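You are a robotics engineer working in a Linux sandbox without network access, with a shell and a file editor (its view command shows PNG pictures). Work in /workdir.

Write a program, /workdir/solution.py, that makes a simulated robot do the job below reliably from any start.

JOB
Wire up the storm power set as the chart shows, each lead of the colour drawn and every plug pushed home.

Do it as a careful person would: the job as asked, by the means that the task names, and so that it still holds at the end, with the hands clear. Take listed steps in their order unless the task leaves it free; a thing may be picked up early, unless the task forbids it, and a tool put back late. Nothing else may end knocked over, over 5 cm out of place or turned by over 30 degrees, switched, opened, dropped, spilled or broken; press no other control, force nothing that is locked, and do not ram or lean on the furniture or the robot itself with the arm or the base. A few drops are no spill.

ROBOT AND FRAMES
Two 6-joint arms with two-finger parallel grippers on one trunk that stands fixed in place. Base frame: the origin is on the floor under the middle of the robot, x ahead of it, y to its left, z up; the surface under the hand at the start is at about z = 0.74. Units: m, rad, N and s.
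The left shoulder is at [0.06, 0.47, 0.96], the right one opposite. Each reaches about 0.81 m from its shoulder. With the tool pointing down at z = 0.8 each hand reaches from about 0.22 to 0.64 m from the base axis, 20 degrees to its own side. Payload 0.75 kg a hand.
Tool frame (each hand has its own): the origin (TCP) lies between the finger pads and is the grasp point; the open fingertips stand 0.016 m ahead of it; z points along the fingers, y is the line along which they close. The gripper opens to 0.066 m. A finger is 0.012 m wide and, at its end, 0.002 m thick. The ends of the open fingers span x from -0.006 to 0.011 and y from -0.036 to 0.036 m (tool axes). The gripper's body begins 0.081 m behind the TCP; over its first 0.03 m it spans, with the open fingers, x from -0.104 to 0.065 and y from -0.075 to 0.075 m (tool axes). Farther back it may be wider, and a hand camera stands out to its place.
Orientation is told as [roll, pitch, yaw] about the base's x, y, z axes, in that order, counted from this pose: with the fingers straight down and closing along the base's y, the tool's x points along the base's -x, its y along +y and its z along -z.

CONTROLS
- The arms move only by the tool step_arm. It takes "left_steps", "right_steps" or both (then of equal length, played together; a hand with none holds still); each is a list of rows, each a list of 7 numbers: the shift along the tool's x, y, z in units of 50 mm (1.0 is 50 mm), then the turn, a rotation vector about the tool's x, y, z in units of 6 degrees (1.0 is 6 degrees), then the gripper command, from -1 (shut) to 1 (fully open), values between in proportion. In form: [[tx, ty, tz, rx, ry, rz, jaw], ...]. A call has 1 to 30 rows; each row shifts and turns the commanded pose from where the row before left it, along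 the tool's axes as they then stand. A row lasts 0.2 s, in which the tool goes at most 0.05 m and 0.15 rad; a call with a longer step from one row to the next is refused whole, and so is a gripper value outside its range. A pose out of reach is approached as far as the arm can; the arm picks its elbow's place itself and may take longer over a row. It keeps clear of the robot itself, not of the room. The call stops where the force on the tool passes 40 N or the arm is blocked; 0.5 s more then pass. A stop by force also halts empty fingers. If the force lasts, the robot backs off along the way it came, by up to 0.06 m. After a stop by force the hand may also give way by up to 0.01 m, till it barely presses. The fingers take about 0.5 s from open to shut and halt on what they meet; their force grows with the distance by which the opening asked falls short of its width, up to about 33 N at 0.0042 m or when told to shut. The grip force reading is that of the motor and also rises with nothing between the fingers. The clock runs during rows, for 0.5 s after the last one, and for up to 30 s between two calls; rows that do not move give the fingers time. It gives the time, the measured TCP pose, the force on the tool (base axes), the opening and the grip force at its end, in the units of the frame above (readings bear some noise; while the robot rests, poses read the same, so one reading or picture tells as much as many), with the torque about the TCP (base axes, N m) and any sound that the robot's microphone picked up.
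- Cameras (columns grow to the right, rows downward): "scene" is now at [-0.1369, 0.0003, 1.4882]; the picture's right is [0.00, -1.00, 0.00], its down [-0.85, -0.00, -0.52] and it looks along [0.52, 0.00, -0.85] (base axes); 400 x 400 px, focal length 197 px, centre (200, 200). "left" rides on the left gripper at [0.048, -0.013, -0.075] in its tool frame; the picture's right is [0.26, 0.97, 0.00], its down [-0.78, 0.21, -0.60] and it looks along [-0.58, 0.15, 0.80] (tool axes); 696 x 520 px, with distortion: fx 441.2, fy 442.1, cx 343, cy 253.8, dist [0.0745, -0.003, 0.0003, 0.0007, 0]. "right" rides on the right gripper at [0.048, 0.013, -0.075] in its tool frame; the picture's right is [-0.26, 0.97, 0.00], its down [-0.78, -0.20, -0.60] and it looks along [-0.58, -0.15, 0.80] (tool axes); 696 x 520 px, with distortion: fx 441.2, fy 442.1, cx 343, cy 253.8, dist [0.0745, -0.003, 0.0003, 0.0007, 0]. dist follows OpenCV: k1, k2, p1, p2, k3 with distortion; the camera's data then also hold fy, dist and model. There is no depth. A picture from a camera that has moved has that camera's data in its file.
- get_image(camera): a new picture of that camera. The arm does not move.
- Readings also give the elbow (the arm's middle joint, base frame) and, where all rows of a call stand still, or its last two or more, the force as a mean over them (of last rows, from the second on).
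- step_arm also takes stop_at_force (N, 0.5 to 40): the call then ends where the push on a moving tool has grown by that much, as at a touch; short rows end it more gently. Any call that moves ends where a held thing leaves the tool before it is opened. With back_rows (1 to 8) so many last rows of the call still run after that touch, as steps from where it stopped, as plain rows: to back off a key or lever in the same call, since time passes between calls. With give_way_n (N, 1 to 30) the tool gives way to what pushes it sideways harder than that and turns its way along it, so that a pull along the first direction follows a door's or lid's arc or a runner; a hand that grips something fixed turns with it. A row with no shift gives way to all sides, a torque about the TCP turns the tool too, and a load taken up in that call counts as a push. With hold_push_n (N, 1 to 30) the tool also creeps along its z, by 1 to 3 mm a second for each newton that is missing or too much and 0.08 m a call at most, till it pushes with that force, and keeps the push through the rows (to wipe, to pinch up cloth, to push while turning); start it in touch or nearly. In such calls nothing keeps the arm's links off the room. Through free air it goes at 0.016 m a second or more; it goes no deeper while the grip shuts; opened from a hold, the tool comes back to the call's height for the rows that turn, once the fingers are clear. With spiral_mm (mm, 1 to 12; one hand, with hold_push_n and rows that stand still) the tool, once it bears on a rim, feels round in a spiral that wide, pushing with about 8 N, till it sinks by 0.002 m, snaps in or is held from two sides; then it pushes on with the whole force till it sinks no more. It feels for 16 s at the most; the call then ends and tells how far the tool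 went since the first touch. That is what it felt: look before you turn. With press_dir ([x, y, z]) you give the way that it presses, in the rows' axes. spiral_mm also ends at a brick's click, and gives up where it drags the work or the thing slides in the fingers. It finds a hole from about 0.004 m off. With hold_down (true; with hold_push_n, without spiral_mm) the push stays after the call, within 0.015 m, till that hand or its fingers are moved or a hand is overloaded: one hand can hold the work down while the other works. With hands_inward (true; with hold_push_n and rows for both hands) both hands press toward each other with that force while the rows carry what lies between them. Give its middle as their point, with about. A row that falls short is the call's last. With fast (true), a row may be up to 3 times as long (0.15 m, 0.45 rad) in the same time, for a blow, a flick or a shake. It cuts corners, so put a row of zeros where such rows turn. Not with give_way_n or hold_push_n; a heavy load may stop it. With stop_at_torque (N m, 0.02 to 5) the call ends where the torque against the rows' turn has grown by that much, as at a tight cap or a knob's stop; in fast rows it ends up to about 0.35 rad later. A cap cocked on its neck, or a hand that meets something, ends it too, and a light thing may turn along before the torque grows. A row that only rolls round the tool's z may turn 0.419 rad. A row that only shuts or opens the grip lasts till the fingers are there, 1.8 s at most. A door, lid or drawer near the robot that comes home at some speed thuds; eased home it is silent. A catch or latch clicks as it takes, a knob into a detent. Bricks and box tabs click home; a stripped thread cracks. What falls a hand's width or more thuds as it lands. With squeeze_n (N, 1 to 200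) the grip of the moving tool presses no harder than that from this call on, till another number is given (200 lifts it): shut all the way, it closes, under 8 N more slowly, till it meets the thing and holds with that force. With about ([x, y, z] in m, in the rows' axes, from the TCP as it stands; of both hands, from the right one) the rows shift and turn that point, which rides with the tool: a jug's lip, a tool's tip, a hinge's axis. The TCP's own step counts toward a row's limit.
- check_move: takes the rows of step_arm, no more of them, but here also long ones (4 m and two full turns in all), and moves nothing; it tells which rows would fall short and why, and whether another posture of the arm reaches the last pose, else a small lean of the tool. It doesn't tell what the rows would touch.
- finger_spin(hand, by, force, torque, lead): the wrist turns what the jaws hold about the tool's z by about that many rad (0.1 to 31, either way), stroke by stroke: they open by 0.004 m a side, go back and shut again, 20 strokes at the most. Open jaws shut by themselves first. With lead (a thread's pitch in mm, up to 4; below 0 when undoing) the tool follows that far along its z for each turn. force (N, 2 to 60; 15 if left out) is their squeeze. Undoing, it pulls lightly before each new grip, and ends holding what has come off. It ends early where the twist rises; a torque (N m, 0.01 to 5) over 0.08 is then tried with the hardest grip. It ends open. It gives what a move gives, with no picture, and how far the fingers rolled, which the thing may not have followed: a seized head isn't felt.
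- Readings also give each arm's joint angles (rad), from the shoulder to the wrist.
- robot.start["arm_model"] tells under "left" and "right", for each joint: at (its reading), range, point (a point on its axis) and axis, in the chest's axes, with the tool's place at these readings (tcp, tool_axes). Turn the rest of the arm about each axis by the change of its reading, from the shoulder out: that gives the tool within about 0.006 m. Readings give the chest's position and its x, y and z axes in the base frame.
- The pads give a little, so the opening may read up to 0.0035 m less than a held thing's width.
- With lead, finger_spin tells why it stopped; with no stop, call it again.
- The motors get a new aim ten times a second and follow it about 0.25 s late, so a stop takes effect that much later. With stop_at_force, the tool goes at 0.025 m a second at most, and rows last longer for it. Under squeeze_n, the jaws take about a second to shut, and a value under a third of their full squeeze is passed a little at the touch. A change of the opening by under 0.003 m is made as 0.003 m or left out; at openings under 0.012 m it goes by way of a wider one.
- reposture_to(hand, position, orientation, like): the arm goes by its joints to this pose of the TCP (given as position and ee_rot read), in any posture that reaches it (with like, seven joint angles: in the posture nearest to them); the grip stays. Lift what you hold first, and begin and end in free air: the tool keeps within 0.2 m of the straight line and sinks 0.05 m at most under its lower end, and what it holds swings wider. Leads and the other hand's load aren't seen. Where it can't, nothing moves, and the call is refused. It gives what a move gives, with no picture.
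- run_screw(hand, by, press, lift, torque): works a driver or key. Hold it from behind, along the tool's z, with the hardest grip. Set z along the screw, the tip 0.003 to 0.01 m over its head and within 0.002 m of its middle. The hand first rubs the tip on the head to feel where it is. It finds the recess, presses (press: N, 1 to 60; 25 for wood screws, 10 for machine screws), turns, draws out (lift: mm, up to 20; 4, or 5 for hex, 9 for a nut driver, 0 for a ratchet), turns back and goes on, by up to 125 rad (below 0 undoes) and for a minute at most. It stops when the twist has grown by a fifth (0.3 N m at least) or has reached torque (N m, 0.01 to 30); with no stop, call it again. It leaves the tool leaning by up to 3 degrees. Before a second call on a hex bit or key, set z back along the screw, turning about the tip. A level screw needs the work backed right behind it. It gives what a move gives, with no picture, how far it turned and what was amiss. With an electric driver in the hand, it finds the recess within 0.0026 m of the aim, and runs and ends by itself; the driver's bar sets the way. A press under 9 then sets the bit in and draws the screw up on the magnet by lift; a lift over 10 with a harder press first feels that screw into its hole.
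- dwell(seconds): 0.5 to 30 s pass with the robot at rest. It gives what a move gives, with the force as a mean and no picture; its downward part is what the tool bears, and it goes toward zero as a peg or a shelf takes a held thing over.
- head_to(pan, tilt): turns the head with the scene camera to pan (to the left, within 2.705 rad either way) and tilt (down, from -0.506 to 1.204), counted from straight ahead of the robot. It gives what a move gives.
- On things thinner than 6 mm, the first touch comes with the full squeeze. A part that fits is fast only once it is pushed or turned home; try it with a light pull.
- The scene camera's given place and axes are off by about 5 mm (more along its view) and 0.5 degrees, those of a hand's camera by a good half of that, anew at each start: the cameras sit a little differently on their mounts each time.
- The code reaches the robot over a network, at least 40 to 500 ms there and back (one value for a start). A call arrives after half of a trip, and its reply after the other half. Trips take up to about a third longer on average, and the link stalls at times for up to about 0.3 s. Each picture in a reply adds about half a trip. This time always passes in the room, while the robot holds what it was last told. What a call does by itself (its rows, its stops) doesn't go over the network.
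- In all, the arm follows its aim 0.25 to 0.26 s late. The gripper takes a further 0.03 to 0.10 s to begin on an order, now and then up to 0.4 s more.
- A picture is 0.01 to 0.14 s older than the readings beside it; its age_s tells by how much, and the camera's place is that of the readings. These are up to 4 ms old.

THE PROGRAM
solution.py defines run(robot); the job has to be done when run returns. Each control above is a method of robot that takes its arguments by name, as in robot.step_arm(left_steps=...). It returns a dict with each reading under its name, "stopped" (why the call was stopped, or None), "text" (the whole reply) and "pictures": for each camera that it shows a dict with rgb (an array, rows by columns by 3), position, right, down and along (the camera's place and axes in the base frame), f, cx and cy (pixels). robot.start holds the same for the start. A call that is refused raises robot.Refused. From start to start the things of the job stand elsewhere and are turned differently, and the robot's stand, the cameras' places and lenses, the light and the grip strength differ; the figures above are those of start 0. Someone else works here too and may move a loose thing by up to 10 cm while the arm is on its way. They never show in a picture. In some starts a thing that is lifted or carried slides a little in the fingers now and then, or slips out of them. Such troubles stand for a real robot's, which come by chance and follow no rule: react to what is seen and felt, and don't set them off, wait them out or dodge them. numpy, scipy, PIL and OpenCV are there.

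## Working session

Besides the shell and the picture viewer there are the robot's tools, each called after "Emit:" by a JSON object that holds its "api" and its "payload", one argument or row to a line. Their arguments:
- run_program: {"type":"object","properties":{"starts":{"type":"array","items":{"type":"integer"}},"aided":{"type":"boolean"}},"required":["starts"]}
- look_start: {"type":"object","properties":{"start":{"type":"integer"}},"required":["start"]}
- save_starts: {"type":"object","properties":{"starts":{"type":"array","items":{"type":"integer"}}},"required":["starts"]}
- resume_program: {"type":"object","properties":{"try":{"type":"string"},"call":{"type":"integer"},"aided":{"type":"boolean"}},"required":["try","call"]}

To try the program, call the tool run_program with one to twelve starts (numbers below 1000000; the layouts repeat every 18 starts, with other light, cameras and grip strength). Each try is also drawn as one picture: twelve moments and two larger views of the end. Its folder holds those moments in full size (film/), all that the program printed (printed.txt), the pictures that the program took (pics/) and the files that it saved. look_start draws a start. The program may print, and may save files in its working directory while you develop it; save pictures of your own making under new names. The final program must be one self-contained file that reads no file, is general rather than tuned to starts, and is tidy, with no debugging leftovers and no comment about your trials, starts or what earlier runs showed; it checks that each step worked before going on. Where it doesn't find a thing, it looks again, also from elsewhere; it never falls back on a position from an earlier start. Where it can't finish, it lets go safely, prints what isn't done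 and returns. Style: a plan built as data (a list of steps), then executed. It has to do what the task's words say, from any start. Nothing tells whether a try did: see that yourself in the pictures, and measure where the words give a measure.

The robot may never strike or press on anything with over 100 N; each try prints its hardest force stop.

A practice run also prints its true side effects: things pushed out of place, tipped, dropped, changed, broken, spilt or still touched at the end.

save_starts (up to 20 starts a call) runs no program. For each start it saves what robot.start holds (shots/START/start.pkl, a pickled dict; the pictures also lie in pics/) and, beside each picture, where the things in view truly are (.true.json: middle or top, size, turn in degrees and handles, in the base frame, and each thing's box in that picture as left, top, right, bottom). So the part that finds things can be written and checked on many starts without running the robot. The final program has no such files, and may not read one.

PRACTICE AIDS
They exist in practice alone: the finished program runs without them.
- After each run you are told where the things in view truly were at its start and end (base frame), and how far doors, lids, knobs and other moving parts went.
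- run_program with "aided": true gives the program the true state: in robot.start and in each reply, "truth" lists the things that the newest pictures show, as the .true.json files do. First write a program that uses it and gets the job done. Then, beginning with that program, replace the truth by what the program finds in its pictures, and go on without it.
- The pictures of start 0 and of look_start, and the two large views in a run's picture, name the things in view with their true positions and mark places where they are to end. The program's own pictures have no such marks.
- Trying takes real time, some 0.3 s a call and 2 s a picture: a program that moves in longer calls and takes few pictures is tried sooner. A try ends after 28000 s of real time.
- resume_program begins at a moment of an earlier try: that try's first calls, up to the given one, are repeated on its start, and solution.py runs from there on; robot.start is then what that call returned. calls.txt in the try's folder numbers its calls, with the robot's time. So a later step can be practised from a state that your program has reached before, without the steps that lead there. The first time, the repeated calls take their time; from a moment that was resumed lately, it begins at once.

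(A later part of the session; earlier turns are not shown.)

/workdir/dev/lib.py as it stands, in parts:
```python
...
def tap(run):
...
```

```bash
cd /workdir; cat src/head.py src/b_set.py src/d_plug.py; cat dev/t55.py
```

```text
from collections import namedtuple
from contextlib import suppress
from itertools import combinations, permutations

import cv2
import numpy as np
from numpy.linalg import norm
from scipy.linalg import block_diag
from scipy.spatial.transform import Rotation
from scipy.special import ndtr

# ---------------------------------------------------------------- the power set

# Row axes: origin amid the controller's sockets, x into the devices, y to the left, z up.
Socket = namedtuple("Socket", "device y colour kind")
SOCKETS = {
    "solar +": Socket("solar", 0.405, "red", "banana"),
    "solar -": Socket("solar", 0.365, "black", "banana"),
    "lamp": Socket("lamp", 0.215, "white", "barrel"),
    "SUN+": Socket("controller", 0.10, "red", "banana"),
    "SUN-": Socket("controller", 0.06, "black", "banana"),
    "LAMP": Socket("controller", 0.02, "white", "usb"),
    "FAN": Socket("controller", -0.02, "green", "barrel"),
    "BAT+": Socket("controller", -0.06, "red", "banana"),
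    "BAT-": Socket("controller", -0.10, "black", "banana"),
    "fan": Socket("fan", -0.215, "green", "barrel"),
    "battery +": Socket("battery", -0.365, "red", "banana"),
    "battery -": Socket("battery", -0.405, "black", "banana"),
}
Lead = namedtuple("Lead", "colour ends")
LEADS = [Lead("white", ("LAMP", "lamp")), Lead("black", ("SUN-", "solar -")), Lead("red", ("BAT+", "battery +")),
         Lead("green", ("FAN", "fan")), Lead("red", ("SUN+", "solar +")), Lead("black", ("BAT-", "battery -"))]
LEAD_SPAN = 0.38
SOCKET_HEIGHT = 0.04
TABLE_Z = 0.74
TABLE_SPAN = (-0.33, 0.06), (-0.62, 0.62)
PAINT = {"red": (200, 40, 35), "black": (35, 35, 35), "white": (215, 215, 210), "green": (55, 150, 65),
         "solar": (160, 162, 158), "lamp": (195, 150, 20), "controller": (40, 65, 115),
         "fan": (205, 200, 195), "battery": (45, 45, 48), "hole": (15, 15, 15)}

# Plug axes: origin amid the body's front face, x along the pin, z up.
Kind = namedtuple("Kind", "half_width pin_length pin_half_width pin_half_height")
KINDS = {"banana": Kind(0.0065, 0.016, 0.002, 0.002), "barrel": Kind(0.0065, 0.010, 0.00275, 0.00275),
         "usb": Kind(0.008, 0.009, 0.006, 0.00225)}
BODY_LENGTH, HALF_HEIGHT = 0.028, 0.0065
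BODY_MIDDLE = np.array([-BODY_LENGTH / 2, 0, 0])

# One finger (tool axes, y counted from its pad).
FINGER = np.array([[-0.007, 0, 0.017], [0.007, 0, 0.017], [-0.007, 0.003, 0.017], [0.007, 0.003, 0.017],
                   [-0.022, 0.005, -0.06], [0.027, 0.005, -0.06], [-0.022, 0.03, -0.06], [0.027, 0.03, -0.06]])

# Boxes round the devices: x from, to, y from, to, top (row axes).
DEVICES = np.array([
    [0, 0.045, 0.333, 0.437, 0.034], [0.085, 0.25, 0.28, 0.49, 0.19],
    [0, 0.07, 0.173, 0.257, 0.033], [0.002, 0.07, 0.195, 0.235, 0.13], [0.012, 0.06, 0.181, 0.249, 0.13],
    [0, 0.06, -0.124, 0.124, 0.039], [0.1, 0.35, -0.35, 0.35, 0.36],
    [0, 0.07, -0.257, -0.173, 0.033], [0.016, 0.06, -0.277, -0.153, 0.145], [0.016, 0.06, -0.26, -0.17, 0.17],
    [-0.001, 0.065, -0.462, -0.309, 0.064]])

# Boxes round the gripper's rail, wrist, cameras and camera arm: from, to along the tool's x, y, z.
HAND_BOXES = [
    [-0.03, 0.03, -0.075, 0.075, -0.105, -0.078], [-0.035, 0.035, -0.035, 0.035, -0.23, -0.105],
    [0.03, 0.065, -0.03, 0.03, -0.1, -0.072], [-0.104, -0.06, -0.025, 0.025, -0.14, -0.099],
    [-0.115, -0.104, -0.025, 0.025, -0.143, -0.12], [-0.06, -0.035, -0.025, 0.025, -0.135, -0.105]]


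# ---------------------------------------------------------------- plugs

Plug = namedtuple("Plug", "colour kind T score")


def middle(plug):
    return carry(plug.T, BODY_MIDDLE)


def ring(x, radius):
    a = np.linspace(0, 2 * np.pi, 20, endpoint=False)
    return np.c_[np.full(20, x), radius * np.cos(a), radius * np.sin(a)]


def plug_parts(colour, kind):
    """Corner points of four convex parts: body, strain relief, pin and the start of the lead.
    The shaded rim of a coloured plug doesn't show as its colour, so that looks a little smaller."""
    size, inset = KINDS[kind], 0.0 if colour == "white" else 0.0002
    bevel = 0.0027 - inset
    ball = np.vstack([ring(bevel * np.sin(a), bevel * np.cos(a)) for a in np.linspace(0, np.pi / 2, 4)])
    inner = np.sign(ball + 1e-9) * (np.array([BODY_LENGTH / 2, size.half_width, HALF_HEIGHT]) - bevel - inset)
    body = np.vstack([(ball + inner) * [end, 1, 1] for end in (-1, 1)]) + BODY_MIDDLE
    r, tip = size.pin_half_width - 0.0002, size.pin_length
    if kind == "usb":
        pin = grid([0, tip - 0.0015], [-r, r], [-size.pin_half_height, size.pin_half_height]).reshape(-1, 3)
    else:
        pin = np.vstack([ring(0, r), ring(tip - 0.003, r), ring(tip, 0.0006)])
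    return [body, np.vstack([ring(-BODY_LENGTH, 0.0042 - inset), ring(-BODY_LENGTH - 0.01, 0.0028 - inset)]), pin,
            np.vstack([ring(-BODY_LENGTH - 0.009, 0.0022), ring(-BODY_LENGTH - 0.022, 0.003)])]


PARTS = {(s.colour, s.kind): plug_parts(s.colour, s.kind) for s in SOCKETS.values()}


def likeness(view, colour):
    """Picture of how much each pixel is of this colour: about 0 on the table and 1 on a plug."""
    if colour not in view.likeness:
        r, g, b = cv2.split(view.rgb / view.grey)
        measure = {"red": lambda: (r - g) / 0.7, "green": lambda: (g - np.maximum(r, b)) / 0.35, "gold": lambda: (g - b) / 0.45,
                   "black": lambda: (1 - np.maximum(r, g)) / 0.55, "white": lambda: (np.minimum(r, g) - 1) / 0.3}
        view.likeness[colour] = measure[colour]()
    return view.likeness[colour]


def outline(view, T, parts):
    """Points on the plug's outline (plug axes), their outward normals in the picture and their parts."""
    spacing = max(1.5, 0.0008 * view.f[0] / norm(T[:3, 3] - view.T[:3, 3]))
    rims = []
    for points in parts:
        pixels = view.project(carry(T, points))
        order = cv2.convexHull(pixels.astype(np.float32), returnPoints=False)[:, 0]
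        along = np.roll(pixels[order], -1, 0) - pixels[order]
        length = np.maximum(norm(along, axis=1), 1e-9)
        rims.append((points[order], pixels[order], along[:, ::-1] * [1, -1] / length[:, None], length))
    found = []
    for part, (points, _, normals, length) in enumerate(rims[:3]):
        ends = np.cumsum(length)
        at = np.arange(spacing / 2, ends[-1], spacing)[:300]
        i = np.searchsorted(ends, at)
        points = points[i] + (np.roll(points, -1, 0) - points)[i] * (1 - (ends[i] - at) / length[i])[:, None]
        pixels, keep = view.project(carry(T, points)), np.ones(len(at), bool)
        for _, corners, outward, _ in rims[:part] + rims[part + 1:]:
            keep &= (pixels @ outward.T - np.sum(corners * outward, 1)).max(1) > 1
        found.append((points[keep], normals[i][keep], np.full(keep.sum(), part)))
    return [np.concatenate(column) for column in zip(*found)]


def colour_steps(view, plug, probes, part):
    """How much the plug's own colours fall off outward along each line of probes."""
    metal = likeness(view, "gold" if plug.kind == "banana" else "black")
    across = np.where(part[:, None] == 2, sample(metal, probes), sample(likeness(view, plug.colour), probes))
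    drop = across[:, :-6] - across[:, 6:]
    return drop if plug.kind == "banana" else np.where(part[:, None] == 2, abs(drop), drop)


def any_steps(view, plug, probes, part):
    """How much the picture changes along each line of probes: for a white plug in the hand's shadow."""
    across = np.log(sample(view.soft, probes) + 25)
    return np.tanh(norm(across[:, :-6] - across[:, 6:], axis=-1) / 0.6) * 0.8


def fit_plug(view, plug, spread, windows=(4, 3, 2, 1.2, 0.7, 0.4), steps=colour_steps):
    """Draw the plug's outline onto the edges in the picture. The spread says how far it may shift
    and turn, in its own axes; the score of the result is the share of outline that shows."""
    to_middle, spread = pose(BODY_MIDDLE), np.asarray(spread, float)

    def placed(x):
        return plug.T @ to_middle @ nudge(x) @ inverse(to_middle)

    x = np.zeros(6)
    scale = view.f[0] / norm(middle(plug) - view.T[:3, 3])
    for window in np.maximum(np.array(windows) * 0.001 * scale, 2.0):
        points, normals, part = outline(view, placed(x), PARTS[plug[:2]])
        pixels = view.project(carry(placed(x), points))
        shown = np.minimum(sample(view.free, pixels + 2 * normals), sample(view.free, pixels - 2 * normals)) > 0.9
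        if shown.sum() < 0.2 * len(shown) + 10:
            return plug._replace(score=0.0)
        hidden = np.bincount(part[~shown], minlength=3)
        points, normals, part, pixels = points[shown], normals[shown], part[shown], pixels[shown]
        offsets = np.arange(-2 * int(window) - 4, 2 * int(window) + 5) / 2
        drop, offsets = steps(view, plug, pixels[:, None] + normals[:, None] * offsets[:, None], part), offsets[3:-3]
        rows = np.arange(len(drop))
        best = (drop * np.exp(-0.5 * (offsets / window) ** 2))[:, 1:-1].argmax(1) + 1
        low, top, high = drop[rows, best - 1], drop[rows, best], drop[rows, best + 1]
        error = offsets[best] + (0.25 * (high - low) / np.maximum(2 * top - low - high, 1e-3)).clip(-0.5, 0.5)
        strength = ((top - 0.05) / 0.25).clip(0, 1)
        trust = strength * np.where((part == 2) & (plug.kind != "banana"), 0.3, 1)
        moved = view.project([carry(placed(x + step), points) for step in 1e-5 * np.eye(6)])
        J = np.sum((moved - pixels) * normals, -1).T / 1e-5
        step = np.zeros(6)
        for _ in range(3):
            weight = trust / (1 + ((error - J @ step) / (0.5 * window)) ** 2) / max(1.0, 0.3 * window) ** 2
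            step = np.linalg.solve((J.T * weight) @ J + np.diag(spread ** -2), (J.T * weight) @ error - x / spread ** 2)
        x = x + step
    agree = strength * np.exp(-0.5 * ((error - J @ step) / max(0.9, 0.0003 * scale)) ** 2)
    shares = (np.bincount(part, agree, 3) + 0.5 * hidden + 0.5) / (np.bincount(part, minlength=3) + hidden + 1)
    score = shares @ ([0.5, 0.25, 0.25] if plug.kind == "banana" else [0.6, 0.3, 0.1])
    if steps is colour_steps:
        inside = view.project(carry(placed(x), grid(np.linspace(-0.034, -0.003, 12), [-0.002, 0.002], [0])))
        filled = np.percentile(sample(likeness(view, plug.colour), inside), 70)
        score *= np.clip(filled / (0.25 if plug.colour == "white" else 0.6), 0, 1)
    return plug._replace(T=placed(x), score=score)


def right_way_round(view, plug):
    """Above zero where the lead's colour goes on behind the body rather than before it."""
    ahead = np.arange(0.003, 0.017, 0.002)
    paint, ends = likeness(view, plug.colour).clip(0, 1), []
    for places in (-BODY_LENGTH - ahead, ahead):
        points = carry(plug.T, grid(places, [-0.0012, 0.0012], [0]))
        shown = view.sees(points)
        ends.append(np.mean(np.where(shown, sample(paint, view.project(points)), 0.5)))
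    return ends[0] - ends[1]


def blobs(image):
    """How much each place of a millimetre map stands out from all sides as a plug's body does,
    and the heading, within half a turn, at which it does so most."""
    def moved(layer, by):
        return cv2.warpAffine(layer, np.array([[1, 0, -by[1]], [0, 1, -by[0]]]), layer.shape[::-1])

    soft, scores = cv2.GaussianBlur(cv2.resize(image, None, fx=0.5, fy=0.5, interpolation=cv2.INTER_AREA), (0, 0), 1.3), []
    for yaw in np.arange(12) * np.pi / 12:
        along, across = turned(yaw=yaw)[:2, :2].T / 2
        inside = (soft + moved(soft, 8 * along) + moved(soft, -8 * along)) / 3
        around = [(moved(soft, a * along + b * across) + moved(soft, c * along + d * across)) / 2
                  for a, b, c, d in ((7, 15, -7, 15), (7, -15, -7, -15), (24, 6, 24, -6), (-24, 6, -24, -6))]
        scores.append(inside - 0.5 * np.max(around, 0) - 0.5 * np.mean(around, 0))
    return np.max(scores, 0), np.argmax(scores, 0) * np.pi / 12


LYING = [0.006, 0.006, 0.002, 0.12, 0.08, 0.3]
KINDS_OF = {colour: sorted({s.kind for s in SOCKETS.values() if s.colour == colour})
            for colour in ("red", "black", "green", "white")}


def top_view(view, colour, places):
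    """Likeness to the colour at places on the table, less its slow changes. Only what has that colour
    at a plug's top and at its bottom counts, and thin gaps, as from a lead lying across, are bridged."""
    shown = sample(view.free * view.table, view.project(places)) > 0.9
    image, low, high = (np.where(shown, sample(likeness(view, colour), view.project(places + [0, 0, z])), 0)
                        .astype(np.float32) for z in (0, -0.004, 0.004))
    coarse = cv2.medianBlur((image[::4, ::4] * 50 + 128).clip(0, 255).astype(np.uint8), 13)
    ground = cv2.resize((coarse.astype(np.float32) - 128) / 50, image.shape[::-1])
    image = np.min([cv2.morphologyEx(layer, cv2.MORPH_CLOSE, disc(3)) for layer in (image, low, high)], 0)
    return np.where(shown, image - ground, 0).clip(0, 1).astype(np.float32)


def find_plugs(view, colour, places, expected=()):
    """The plugs of a colour that lie within a millimetre grid of places at the height of their axes."""
    (best, yaws), places = blobs(top_view(view, colour, places)), places[::2, ::2]
    plugs = [settle(view, plug, places[0, 0, 2]) for plug in expected if view.sees(middle(plug))]
    ahead = places[1, 0] - places[0, 0]
    for _ in range(6):
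        i, j = np.unravel_index(best.argmax(), best.shape)
        if best[i, j] < 0.35:
            break
        best[max(i - 5, 0):i + 6, max(j - 5, 0):j + 6] = 0
        yaw = yaws[i, j] + np.arctan2(ahead[1], ahead[0])
        guesses = [Plug(colour, KINDS_OF[colour][0], pose(places[i, j], turned(yaw=yaw + flip)) @ pose(-BODY_MIDDLE), 0)
                   for flip in (0, np.pi)]
        if all(norm(places[i, j] - middle(plug)) > 0.013 or plug.score < 0.75 for plug in plugs):
            fits = [fit_plug(view, guess, LYING, (4, 3, 1.5)) for guess in guesses]
            fits.sort(key=lambda fit: -fit.score - 0.2 * right_way_round(view, fit))
            for fit in fits:
                if fit.score > 0.25:
                    plugs.append(settle(view, fit, places[i, j, 2]))
                    if plugs[-1].score > 0.75:
                        break
    return distinct(plugs)


def distinct(plugs):
    """The plausible fits, and of those that overlap the best."""
    plugs = sorted((plug for plug in plugs if plug.score > 0.55), key=lambda plug: -plug.score)
    return [plug for k, plug in enumerate(plugs) if all(norm(middle(plug) - middle(p)) > 0.012 for p in plugs[:k])]


def settle(view, plug, height):
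    """The best fit of any kind of this colour, starting from lying flat near the plug's pose."""
    eye = view.T[:3, 3]
    flat = pose(eye + (middle(plug) - eye) * (height - eye[2]) / (middle(plug) - eye)[2], turned(yaw=heading(plug.T)))
    best = plug._replace(score=0.0)
    for slide in (0, 0.005, -0.005):
        for kind in KINDS_OF[plug.colour]:
            guess = Plug(plug.colour, kind, flat @ pose([slide, 0, 0] - BODY_MIDDLE), 0)
            best = max(best, fit_plug(view, guess, LYING), key=lambda fit: fit.score)
        if best.score > 0.8:
            break
    return best


from lib import *
def examine(cal,view,name):
    socket,guess,free=SOCKETS[name],cal.socket(name),view.free
    spot,sc=spot_socket(view,socket,guess,0.005)
    bare=fit_socket(view,socket,spot,[0.003]*3+[0.01]*2)
    parts=PARTS[socket.colour,socket.kind]
    for part in parts[:2]: view.hide(carry(guess,part),6)
    fit=fit_socket(view,socket,guess,[0.001,0.003,0.003,0.01,0.01])
    place=pose(fit[0][:3,3],guess[:3,:3]) if fit and fit[2]>0.75 else guess
    view.free=free; view.hide(carry(place,ring(0,0.0125)),1)
    plug=Plug(socket.colour,socket.kind,place,0); out=[]
    for steps in (colour_steps,any_steps):
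        fits=[fit_plug(view,plug._replace(T=place@nudge([x,0,0,0,0,yaw])),[0.003,0.0015,0.0004,0.3,0.02,0.08],(2,1.5,1,0.7),steps) for x in(0,-0.005,-0.01) for yaw in(0,0.2,-0.2)]
        b=max(fits,key=lambda f:f.score); d=inverse(place)@b.T; out.append((b,d))
    view.free=free
    return sc,bare[2] if bare else 0,fit[2] if fit else 0,gap(place,guess)[:3]*1e3,out
ims=[]
for run in sorted(os.path.basename(f) for f in glob.glob('/workdir/runs/024_start*')):
    T,L=looks(run); cal=getcal(T); ns=[e['n'] for e in T if e['tag']=='inspect']
    for n in ns:
        v=getview(run,L[n]); y=carry(inverse(cal.row()),v.T[:3,3]+0.19*(v.tool[:3,:3]@[-0.64,0,0.77]))[1]
        for name in SOCKETS:
            if abs(SOCKETS[name].y-y)<0.055:
                sc,bare,rs,g,out=examine(cal,v,name)
                s='%s %-9s spot %.2f bare %.2f ring %.2f'%(run[9:],name,sc,bare,rs)
                if bare<0.88: s+=''.join(' | %.2f x%5.1f yaw%3.0f'%(b.score,d[0,3]*1e3,np.degrees(heading(d))) for b,d in out)
                print(s)
```

```bash
cd /workdir; cat src/a_geom.py src/c_view.py
```

```text
# ---------------------------------------------------------------- rigid poses (4 x 4)

def rot(vector):
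    return cv2.Rodrigues(np.asarray(vector, float))[0]


def rotvec(R):
    return Rotation.from_matrix(R).as_rotvec()


def cross(a, b):
    return np.array([a[1] * b[2] - a[2] * b[1], a[2] * b[0] - a[0] * b[2], a[0] * b[1] - a[1] * b[0]])


def pose(p=(0, 0, 0), R=np.eye(3)):
    T = np.eye(4)
    T[:3, :3], T[:3, 3] = R, p
    return T


def nudge(x):
    """Pose from a shift and a rotation vector."""
    return pose(x[:3], rot(x[3:6]))


def turned(roll=0.0, pitch=0.0, yaw=0.0):
    return rot([0, 0, yaw]) @ rot([0, pitch, 0]) @ rot([roll, 0, 0])


def inverse(T):
    return pose(-T[:3, 3] @ T[:3, :3], T[:3, :3].T)


def carry(T, points):
    return np.asarray(points, float) @ T[:3, :3].T + T[:3, 3]


def shifted(T, by):
    return pose(T[:3, 3] + by, T[:3, :3])


def gap(A, B):
    """Shift and rotation vector, in base axes, that take B to A."""
    return np.r_[A[:3, 3] - B[:3, 3], rotvec(A[:3, :3] @ B[:3, :3].T)]


def blend(A, B, part):
    d = gap(B, A) * part
    return pose(A[:3, 3] + d[:3], rot(d[3:]) @ A[:3, :3])


def squared_up(M):
    u, _, vt = np.linalg.svd(M)
    return u @ vt


def wrap(angle):
    return (angle + np.pi) % (2 * np.pi) - np.pi


def heading(T):
    return np.arctan2(T[1, 0], T[0, 0])


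DOWN = np.diag([-1.0, 1.0, -1.0])


def tool_pose(p, tilt=0.0, yaw=0.0, roll=0.0):
    """Fingers down, their tips swung by tilt toward yaw, the hand leaning sideways by roll."""
    return pose(p, turned(roll, 0, yaw) @ rot([0, -tilt, 0]) @ DOWN)


# ---------------------------------------------------------------- kinematics

JOINTS = [0, 1, 3, 4, 5, 6]


class Chain:
    """One arm's joints: waist, shoulder, elbow and a wrist whose three axes meet."""

    def __init__(self, start, hand):
        model = start["arm_model"][hand]
        chest = pose(start["chest position"], squared_up(np.array(start["chest axes"]).T))
        self.zero = np.array(model["at"], float)[JOINTS]
        self.limits = np.array(model["range"], float)[JOINTS]
        self.points = carry(chest, model["point"])[JOINTS]
        axes = np.array(model["axis"], float)[JOINTS] @ chest[:3, :3].T
        self.axes = axes / np.linalg.norm(axes, axis=1, keepdims=True)
        self.tool = chest @ pose(model["tcp"], squared_up(np.array(model["tool_axes"]).T))
        self.wrist = carry(inverse(self.tool), self.points[4])

    def forward(self, q, jacobian=False):
        R, t, points, axes = np.eye(3), np.zeros(3), [], []
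        for point, axis, angle in zip(self.points, self.axes, q - self.zero):
            points.append(R @ point + t)
            axes.append(R @ axis)
            R = R @ rot(axis * angle)
            t = points[-1] - R @ point
        T = pose(t, R) @ self.tool
        if not jacobian:
            return T
        return T, np.vstack([cross(np.transpose(axes), (T[:3, 3] - points).T), np.transpose(axes)])

    def refine(self, T, q, rounds=4, damping=1e-7):
        """Joint angles near q that give the pose T."""
        weight = np.array([1, 1, 1, 0.2, 0.2, 0.2])
        for _ in range(rounds):
            now, J = self.forward(q, True)
            J = J * weight[:, None]
            q = q + np.linalg.solve(J.T @ J + damping * np.eye(6), J.T @ (gap(T, now) * weight))
        return q

    def solve(self, T):
        """Joint angles for T with the elbow up and the wrist bent down; None out of reach."""
        def angle(axis, a, b):
            return np.arctan2(axis @ cross(a, b), a @ b - (a @ axis) * (b @ axis))

        a, (_, shoulder, elbow, _, wrist, _) = self.axes, self.points
        upper, fore, goal = elbow - shoulder, wrist - elbow, carry(T, self.wrist) - shoulder
        cosine = (goal @ goal - upper @ upper - fore @ fore) / (2 * norm(upper) * norm(fore))
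        if abs(cosine) > 0.995:
            return None
        d = np.zeros(6)
        d[0] = angle(a[0], wrist - shoulder, goal)
        d[2] = np.arccos(cosine) - angle(a[2], upper, fore)
        d[1] = angle(a[1], upper + rot(a[2] * d[2]) @ fore, rot(-a[0] * d[0]) @ goal)
        rest = (rot(a[0] * d[0]) @ rot(a[1] * d[1]) @ rot(a[2] * d[2])).T @ T[:3, :3] @ self.tool[:3, :3].T
        last = rest @ a[5]
        d[3] = angle(a[3], a[5], last)
        d[4] = angle(a[4], a[5], rot(-a[3] * d[3]) @ last)
        d[5] = angle(a[5], a[4], (rot(a[3] * d[3]) @ rot(a[4] * d[4])).T @ rest @ a[4])
        return wrap(self.zero + d)

    def margin(self, q):
        return min(np.min(q - self.limits[:, 0]), np.min(self.limits[:, 1] - q))


# ---------------------------------------------------------------- pictures

class View:
    """One picture with its lens; T is the camera's pose in the base frame."""

    def __init__(self, picture):
        self.rgb = np.asarray(picture["rgb"], np.float32)
        self.soft = cv2.GaussianBlur(self.rgb, (0, 0), 0.8)
        self.size = np.array(self.rgb.shape[1::-1])
        self.f = np.array([picture["f"], picture.get("fy", picture["f"])])
        self.centre = np.array([picture["cx"], picture["cy"]])
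        self.dist = np.array(picture.get("dist", np.zeros(5)), float)
        axes = np.array([picture["right"], picture["down"], picture["along"]], float).T
        self.T = self.read = pose(picture["position"], squared_up(axes))
        self.free, self.likeness = np.ones(self.rgb.shape[:2], np.float32), {}

    def project(self, points):
        c = (np.asarray(points, float) - self.T[:3, 3]) @ self.T[:3, :3]
        xy = c[..., :2] / np.maximum(c[..., 2:], 1e-3)
        x, y = xy[..., 0], xy[..., 1]
        r = np.minimum(x * x + y * y, 4)
        k1, k2, p1, p2, _ = self.dist
        skew = np.stack([2 * p1 * x * y + p2 * (r + 2 * x * x), p1 * (r + 2 * y * y) + 2 * p2 * x * y], -1)
        return (xy * (1 + k1 * r + k2 * r * r)[..., None] + skew) * self.f + self.centre

    def rays(self, pixels):
        """Directions through the pixels, in base axes."""
        goal = (np.asarray(pixels, float) - self.centre) / self.f
        flat = cv2.undistortPoints(goal.reshape(-1, 1, 2), np.eye(3), self.dist).reshape(goal.shape)
        return np.concatenate([flat, np.ones_like(flat[..., :1])], -1) @ self.T[:3, :3].T

    def hull(self, points):
        """Mask of the convex body with these corners; what lies behind the lens is cut off."""
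        depth = (points - self.T[:3, 3]) @ self.T[:3, 2] - 0.012
        i, j = np.nonzero(np.outer(depth > 0, depth <= 0))
        cuts = points[i] + (points[j] - points[i]) * (depth[i] / (depth[i] - depth[j]))[:, None]
        points = np.vstack([points[depth > 0], cuts])
        mask = np.zeros(self.rgb.shape[:2], np.uint8)
        if len(points) > 2:
            local = carry(inverse(self.T), points)
            ring = cv2.convexHull((local[:, :2] / local[:, 2:]).astype(np.float32))[:, 0]
            ring = np.linspace(ring, np.roll(ring, -1, 0), 16, axis=1).reshape(-1, 2)
            outline = self.project(carry(self.T, np.c_[ring, np.ones(len(ring))]))
            cv2.fillPoly(mask, [outline.round().astype(np.int32)], 1)
        return mask

    def hide(self, points, margin):
        self.free = self.free * (1 - cv2.dilate(self.hull(points), disc(margin)))

    def sees(self, points):
        return sample(self.free, self.project(points)) > 0.9


def disc(radius):
    return cv2.getStructuringElement(cv2.MORPH_ELLIPSE, (2 * radius + 1, 2 * radius + 1))


def sample(image, pixels):
    """The image's values at any array of pixels; zero outside it."""
    flat = pixels.reshape(-1, 2).clip(-9, 9999).astype(np.float32)
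    padded = np.vstack([flat, np.zeros((-len(flat) % 256, 2), np.float32)]).reshape(-1, 256, 2)
    values = cv2.remap(image, padded, None, cv2.INTER_LINEAR).reshape((-1,) + image.shape[2:])
    return values[:len(flat)].reshape(pixels.shape[:-1] + image.shape[2:])


def grid(*spans):
    return np.stack(np.meshgrid(*spans, indexing="ij"), -1)


# ---------------------------------------------------------------- sockets

def socket_zones(yz, kind, blur):
    """Shares of hole, coloured disc, white rims and device face at points of a socket's face."""
    r = norm(yz, axis=-1)
    if kind == "usb":
        hole = np.maximum(abs(yz[..., 0]) - 0.0068, abs(yz[..., 1]) - 0.003)
    else:
        hole = r - (0.0025 if kind == "banana" else 0.00325)
    a, b, c, d = (ndtr(edge / blur) for edge in (hole, hole - 0.0005, r - 0.01056, r - 0.01157))
    return np.stack([1 - a, b - c, a - b + c - d, d], -1)


def spot_socket(view, socket, guess, reach):
    """Best match of the socket's look on the face within reach of the guess, with its score."""
    step, half = 0.0007, 19
    span = np.arange(-int(reach / step) - half, int(reach / step) + half + 1) * step
    yz = grid(span, span)
    pixels = view.project(carry(guess, np.concatenate([0 * yz[..., :1], yz], -1)))
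    face = np.sqrt(cv2.GaussianBlur(sample(view.rgb, pixels), (0, 0), 0.7))
    inner = np.arange(-half, half + 1) * step
    paints = np.array([PAINT[name] for name in ("hole", socket.colour, "white", socket.device)])
    look = np.sqrt(socket_zones(grid(inner, inner), socket.kind, 0.0006) @ paints).astype(np.float32)
    score = cv2.matchTemplate(face, look, cv2.TM_CCOEFF_NORMED)
    i, j = np.unravel_index(score.argmax(), score.shape)
    return guess @ pose([0, span[i + half], span[j + half]]), score[i, j]


def fit_socket(view, socket, guess, spread):
    """Fit the socket's rings to the pixels. Gives its pose, that pose's covariance (shift, pitch
    and yaw in its own axes) and the share of the picture's variance explained; None if unseen."""
    rim = view.project(carry(guess, grid([0], [-0.018, 0.018], [-0.018, 0.018]).reshape(-1, 3)))
    low, high = rim.min(0).astype(int).clip(0), np.minimum(rim.max(0).astype(int), view.size)
    if min(high - low) < 10:
        return None
    window = np.s_[low[1]:high[1], low[0]:high[0]]
    rays = view.rays(grid(np.arange(low[1], high[1]), np.arange(low[0], high[0]))[..., ::-1])

    def placed(x):
        return guess @ pose(x[:3], rot([0, x[3], x[4]]))

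    def on_face(x, rays):
        T = placed(x)
        eye, along = carry(inverse(T), view.T[:3, 3]), rays @ T[:3, :3]
        return eye[1:] - along[..., 1:] * (eye[0] / along[..., :1])

    x, steps, spread = np.zeros(6), np.array([2e-5] * 3 + [1e-3] * 2 + [0.02]), np.r_[spread, 0.3]
    for smooth in (2.5, 1.2, 0, 0):
        r = norm(on_face(x, rays), axis=-1)
        used = (r < (0.015 if smooth > 2 else 0.013)) & (view.free[window] > 0.5)
        if used.sum() < 150:
            return None
        pixel = np.maximum(np.hypot(*np.gradient(r))[used], 1e-5)
        seen = (cv2.GaussianBlur(view.rgb[window], (0, 0), smooth) if smooth else view.rgb[window])[used]
        weight, used_rays = np.ones(len(seen)), rays[used]

        def zones(x):
            return socket_zones(on_face(x, used_rays), socket.kind, pixel * np.hypot(smooth, 0.7 * np.exp(x[5])))

        for _ in range(3):
            B = zones(x)
            to_paints = np.linalg.solve((B.T * weight) @ B + 1e-3 * np.eye(4), B.T * weight)
            paints = to_paints @ seen
            error = seen - B @ paints
            J = np.stack([(zones(x + s) - B) @ paints / s.sum() for s in np.diag(steps)], -1).reshape(len(B), -1)
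            J = (J - B @ (to_paints @ J)).reshape(-1, 3, 6)
            weight = 1 / (1 + (norm(error, axis=1) / 25) ** 2)
            Jw = (J * weight[:, None, None]).reshape(-1, 6) / 20 ** 2
            H = Jw.T @ J.reshape(-1, 6) + np.diag(spread ** -2)
            x = x + np.linalg.solve(H, Jw.T @ error.ravel() - x / spread ** 2)
    return placed(x), np.linalg.inv(H)[:5, :5], 1 - np.sum(error ** 2) / np.sum((seen - seen.mean(0)) ** 2)


def find_row(view):
    """Rough pose of the row of devices in the scene picture: the blue controller, with the yellow
    lamp to its left. None if they don't show."""
    tint = view.rgb / (view.rgb.sum(-1, keepdims=True) + 30)
    tint = tint - np.median(tint, (0, 1))
    blue = ((tint[..., 2] - tint[..., 0]) / 0.2).clip(0, 1)
    yellow = ((tint[..., 1] - tint[..., 2]) / 0.2).clip(0, 1)
    across = np.linspace(-0.115, 0.115, 12)
    parts = [(blue, 1, grid([0.01, 0.03, 0.05], across, [0.035])),
             (blue, 1, grid([0], across, [-0.025, 0.025])),
             (blue, -1, grid([-0.02], across, [-SOCKET_HEIGHT])),
             (blue, -1, grid([0.02], [-0.155, 0.155], [-0.02, 0.02])),
             (yellow, 1, grid([0], SOCKETS["lamp"].y + np.array([-0.025, 0, 0.025]), [-0.02, 0.02]))]
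    places = grid(np.arange(0.3, 0.75, 0.005), np.arange(-0.35, 0.35, 0.005), [TABLE_Z + SOCKET_HEIGHT]).reshape(-1, 3)
    score = sum(sign * np.mean([sample(image, view.project(places + p)) for p in points.reshape(-1, 3)], 0)
                for image, sign, points in parts)
    return pose(places[score.argmax()]) if score.max() > 1.2 else None


# ---------------------------------------------------------------- calibration

class Calibration:
    """Where the row stands, and how far each arm's joints and camera are from their readings,
    fitted to all the sockets seen so far."""

    ROW = [0.03, 0.03, 0.003, 0.06]
    ARM = [0.015] * 3 + [0.05] * 3 + [0.003] * 3 + [0.006] * 3 + [0.004] + [0.002] * 3

    def __init__(self, chains, row):
        self.chains, self.first_row, self.sightings = chains, row, []
        self.spread = np.r_[self.ROW, self.ARM, self.ARM]
        self.x = np.zeros(len(self.spread))
        self.parts = {"left": np.s_[4:20], "right": np.s_[20:36]}

    def row(self, x=None):
        x = self.x if x is None else x
        return self.first_row @ pose(x[:3], turned(yaw=x[3]))

    def socket(self, name, x=None):
        return self.row(x) @ pose([0, SOCKETS[name].y, 0])

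    def table(self):
        return self.row()[2, 3] - SOCKET_HEIGHT

    def tool(self, hand, q, x=None):
        """True pose of the tool at the joint readings q."""
        own = (self.x if x is None else x)[self.parts[hand]]
        return shifted(self.chains[hand].forward(q + own[:6]), own[13:16])

    def joints(self, hand, T):
        """Joint readings at which the tool truly has the pose T; None out of reach."""
        own = self.x[self.parts[hand]]
        q = self.chains[hand].solve(shifted(T, -own[13:16]))
        return None if q is None else q - own[:6]

    def camera(self, hand, q, mount, x=None):
        return self.tool(hand, q, x) @ mount @ nudge((self.x if x is None else x)[self.parts[hand]][6:12])

    def add(self, view, found):
        """Take in the sockets found in a view: name -> (pose, covariance)."""
        seen = [(name, inverse(view.T) @ T, C + np.diag([3e-4, 2e-4, 2e-4, 0.005, 0.005]) ** 2)
                for name, (T, C) in found.items()]
        shared = np.vstack([self.sway(T, view) for T, _ in found.values()])
        noise = block_diag(*[C for _, _, C in seen]) + shared @ shared.T
        self.sightings.append((view.hand, view.q, view.mount, seen, np.linalg.inv(np.linalg.cholesky(noise))))
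        for _ in range(3 if len(self.sightings) < 8 else 1):
            self.improve()

    @staticmethod
    def sway(T, view):
        """How the unmodelled play of the arm in one view shows in a socket's measured pose."""
        lever = (T[:3, 3] - view.tool[:3, 3]) @ T[:3, :3]
        J = np.eye(6)
        J[:3, 3:] = np.cross(np.eye(3), lever).T
        return J[[0, 1, 2, 4, 5]] * ([0.0007] * 3 + [0.005] * 3)

    def misfit(self, sighting, x):
        hand, q, mount, seen, whiten = sighting
        camera, errors = self.camera(hand, q, mount, x), []
        for name, T, _ in seen:
            T = inverse(self.socket(name, x)) @ camera @ shifted(T, T[:3, 3] * x[self.parts[hand]][12])
            errors += [*T[:3, 3], -T[2, 0], T[1, 0]]
        return whiten @ errors

    def improve(self):
        H, g = np.diag(self.spread ** -2), self.x / self.spread ** 2
        for sighting in self.sightings:
            error = self.misfit(sighting, self.x)
            J = np.zeros((len(error), len(self.x)))
            for i in np.r_[0:4, self.parts[sighting[0]]]:
                J[:, i] = (self.misfit(sighting, self.x + 1e-5 * np.eye(len(self.x))[i]) - error) / 1e-5
            weight = 1 / (1 + np.mean(error ** 2) / 9) if len(self.sightings) > 4 else 1
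            H, g = H + weight * J.T @ J, g + weight * J.T @ error
        self.x = self.x - np.linalg.solve(H, g)
```

```bash
cd /workdir; cat dev/lib.py | head -60; cat > dev/t56.py <<'E'
from lib import *
from collections import Counter
c=Counter()
for f in sorted(glob.glob('/workdir/runs/02[48]_start*')):
    T=tap(os.path.basename(f))
    for e in T:
        if e['tag']=='call' and e['reply'].get('heard'): c[e['m'],str(e['reply']['heard'])]+=1
for k,v in c.items(): print(v,k)
e=[e for e in T if e['tag']=='call' and e['m']=='get_image'][3]; print({k:str(v)[:80] for k,v in e['reply'].items()})
E
cd dev; python3 t56.py; cd ..; cat runs/024_start3/printed.txt | tail -20; ls runs/024_start3
```

```text
import pickle,time,glob,json,sys,os
os.environ['OPENBLAS_NUM_THREADS']='1'
for _f in ['/workdir/src/head.py']+sorted(glob.glob('/workdir/src/[a-y]_*.py')): exec(compile(open(_f).read(),_f,'exec'))
np.set_printoptions(precision=2,suppress=True,linewidth=170)
def start_of(n): return pickle.load(open(f'/workdir/shots/{n}/start.pkl','rb'))
def show(ims,cols=2,name='a',gamma=0.8):
    ims=[np.ascontiguousarray((255*(np.clip(i,0,255)/255.)**gamma).astype('uint8')) for i in ims]
    while len(ims)%cols: ims.append(ims[0]*0)
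    cv2.imwrite(f'/workdir/v/{name}.png',np.vstack([np.hstack(ims[j:j+cols]) for j in range(0,len(ims),cols)])[:,:,::-1])
def tap(run):
    out=[]
    with open(f'/workdir/runs/{run}/tap.pkl','rb') as f:
        while True:
            try: out.append(pickle.load(f))
            except Exception: break
    files=sorted([f for f in glob.glob(f'/workdir/runs/{run}/pics/*.png') if not os.path.basename(f).startswith('000')],key=lambda f:int(os.path.basename(f).split('_')[0]))
    F=dict(zip([e['n'] for e in out if e['tag']=='call' and e['m']=='get_image'],files))
    for e in out: e['file']=F.get(e['n'])
    return out
def getview(run,e):
    v=View.__new__(View); v.__dict__.update(e['view']); v.n=e['n']; v.likeness={}
    v.rgb=cv2.imread(e['file'])[:,:,::-1].astype('float32'); v.free=np.ones(v.rgb.shape[:2],'float32'); v.soft=cv2.GaussianBlur(v.rgb,(0,0),0.8)
    for f in fingers(FINGER,v.width): v.hide(carry(v.tool,f),3)
    return v
def cell(cal):
    c=Cell.__new__(Cell); c.cal=cal; c.greys={}; c.plugged=set(); return c
def getcal(T,upto=None):
    e=[e for e in T if e['tag']=='look']; cal=Calibration({h:Chain(T[0]['reply'],h) for h in('left','right')},e[0]['row'])
    cal.x=[e for e in T if e['tag'] in('look','sockets') and (upto is None or e['n']<=upto)][-1]['x']; return cal
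def replace(v,cal): v.tool=cal.tool(v.hand,v.q); v.T=cal.camera(v.hand,v.q,v.mount); return v
def draw(im,v,p,col=(0,255,255),k=1,o=(0,0)):
    P,n,_=outline(v,p.T,PARTS[p[:2]])
    for u in ((v.project(carry(p.T,P))-o+.5)*k-.5).round().astype(int):
        if 0<=u[0]<im.shape[1] and 0<=u[1]<im.shape[0]: im[u[1],u[0]]=col
def crop(v,p,size=160,span=0.035,text=''):
    u=v.project(middle(p)); r=span*441/norm(middle(p)-v.T[:3,3]); k=size/(2*r); o=u-r
    im=cv2.warpAffine(v.rgb,np.array([[k,0,(.5-o[0])*k-.5],[0,k,(.5-o[1])*k-.5]]),(size,size),flags=cv2.INTER_CUBIC); draw(im,v,p,k=k,o=o)
    im=im[::-1,::-1].copy(); cv2.putText(im,text,(1,11),0,.38,(255,255,0)); return im
def looks(run):
    T=tap(run); L={e['n']:e for e in T if e['tag']=='look'}; return T,L
def hcrop(v,p=None,size=(300,330),k=1.5,text='',extra=None):
    c=v.project(carry(v.tool,[-0.006,0,0.008])); o=c-np.array(size)/k/2
    im=cv2.warpAffine(v.rgb,np.array([[k,0,(.5-o[0])*k-.5],[0,k,(.5-o[1])*k-.5]]),size,flags=cv2.INTER_CUBIC)
    if p is not None: draw(im,v,p,k=k,o=o)
    if extra is not None:
        for u in ((v.project(extra)-o+.5)*k-.5).round().astype(int):
            if 0<=u[0]<im.shape[1] and 0<=u[1]<im.shape[0]: im[u[1],u[0]]=(255,0,255)
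    im=im[::-1,::-1].copy(); cv2.putText(im,text,(1,11),0,.42,(255,255,0)); return im
def plot(rows,W=1500,H=150,name='a'):
    out=[]
    for series in rows:
        im=np.full((H,W,3),255,'uint8'); lo=min(np.nanmin(s) for s in series); hi=max(np.nanmax(s) for s in series)+1e-9
        Y=lambda y:int(H-6-(y-lo)/(hi-lo)*(H-12)); st=10**np.floor(np.log10(hi-lo)); st=st if (hi-lo)/st>3 else st/2
        for g in np.arange(np.ceil(lo/st)*st,hi,st): cv2.line(im,(30,Y(g)),(W,Y(g)),(215,215,215)); cv2.putText(im,'%g'%round(g,6),(0,Y(g)+4),0,.35,(0,0,0))
        for s,c in zip(series,[(200,0,0),(0,0,200),(0,150,0),(0,0,0),(200,0,200),(0,160,160)]):
            P=np.array([[35+i*(W-40)/max(len(s)-1,1),Y(y)] for i,y in enumerate(s)]).astype('int32'); cv2.polylines(im,[P],False,c)
            for p in P: cv2.circle(im,tuple(map(int,p)),1,c,-1)
        im[-1]=0; out.append(im)
    cv2.imwrite(f'/workdir/v/{name}.png',np.vstack(out))
80 ('step_arm', 'snap')
2 ('step_arm', 'pop')
1 ('step_arm', 'thud, thud')
1 ('step_arm', 'thud')
{'stopped': 'None', 'text': 'taken', 'taken': '', 'truth': "[{'name': 'red lead', 'centre': [0.252, 0.21, 0.743], 'corners': [[0.291, 0.1, 0"}
missing: set()
calls.txt
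film
film.png
log.txt
pics
printed.txt
solution.py
tap.pkl
```

```bash
cd /workdir; cat dev/sub.py; diff -rq src src_024 | head -20; rm -rf src_028; cp -r src src_028; grep -n "traces\|def owner" src/*.py | head -20
```

```text
def sub(f,a,b):
    f='/workdir/src/'+f if '/' not in f else f
    s=open(f).read(); assert s.count(a)==1,(f,a,s.count(a)); open(f,'w').write(s.replace(a,b))
def between(f,a,b,new):
    f='/workdir/src/'+f if '/' not in f else f
    s=open(f).read(); assert s.count(a)==1,(f,a,s.count(a)); i=s.index(a); j=len(s) if b is None else s.index(b,i+1); open(f,'w').write(s[:i]+new+s[j:])
Files src/e_hand.py and src_024/e_hand.py differ
Files src/f_cell.py and src_024/f_cell.py differ
Files src/h_fetch.py and src_024/h_fetch.py differ
Files src/i_insert.py and src_024/i_insert.py differ
src/h_fetch.py:8:        self.loose, self.traces = [], {lead: [] for lead in LEADS}
src/h_fetch.py:19:    def owner(self, plug):
src/h_fetch.py:22:            return norm(np.array([self.cal.socket(lead.ends[1])[:3, 3]] + self.traces[lead]) - middle(plug), axis=1).min()
src/h_fetch.py:45:                self.traces[self.owner(plug)].append(middle(plug))
src/h_fetch.py:72:        last = self.in_row((self.traces[lead] or [self.cal.socket(lead.ends[1])[:3, 3]])[-1])[1]
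src/h_fetch.py:243:        self.traces[lead].append(middle(plug))
src/i_insert.py:152:            self.traces[lead].append(carry(self.tool(hand), middle(hand.held)))
```

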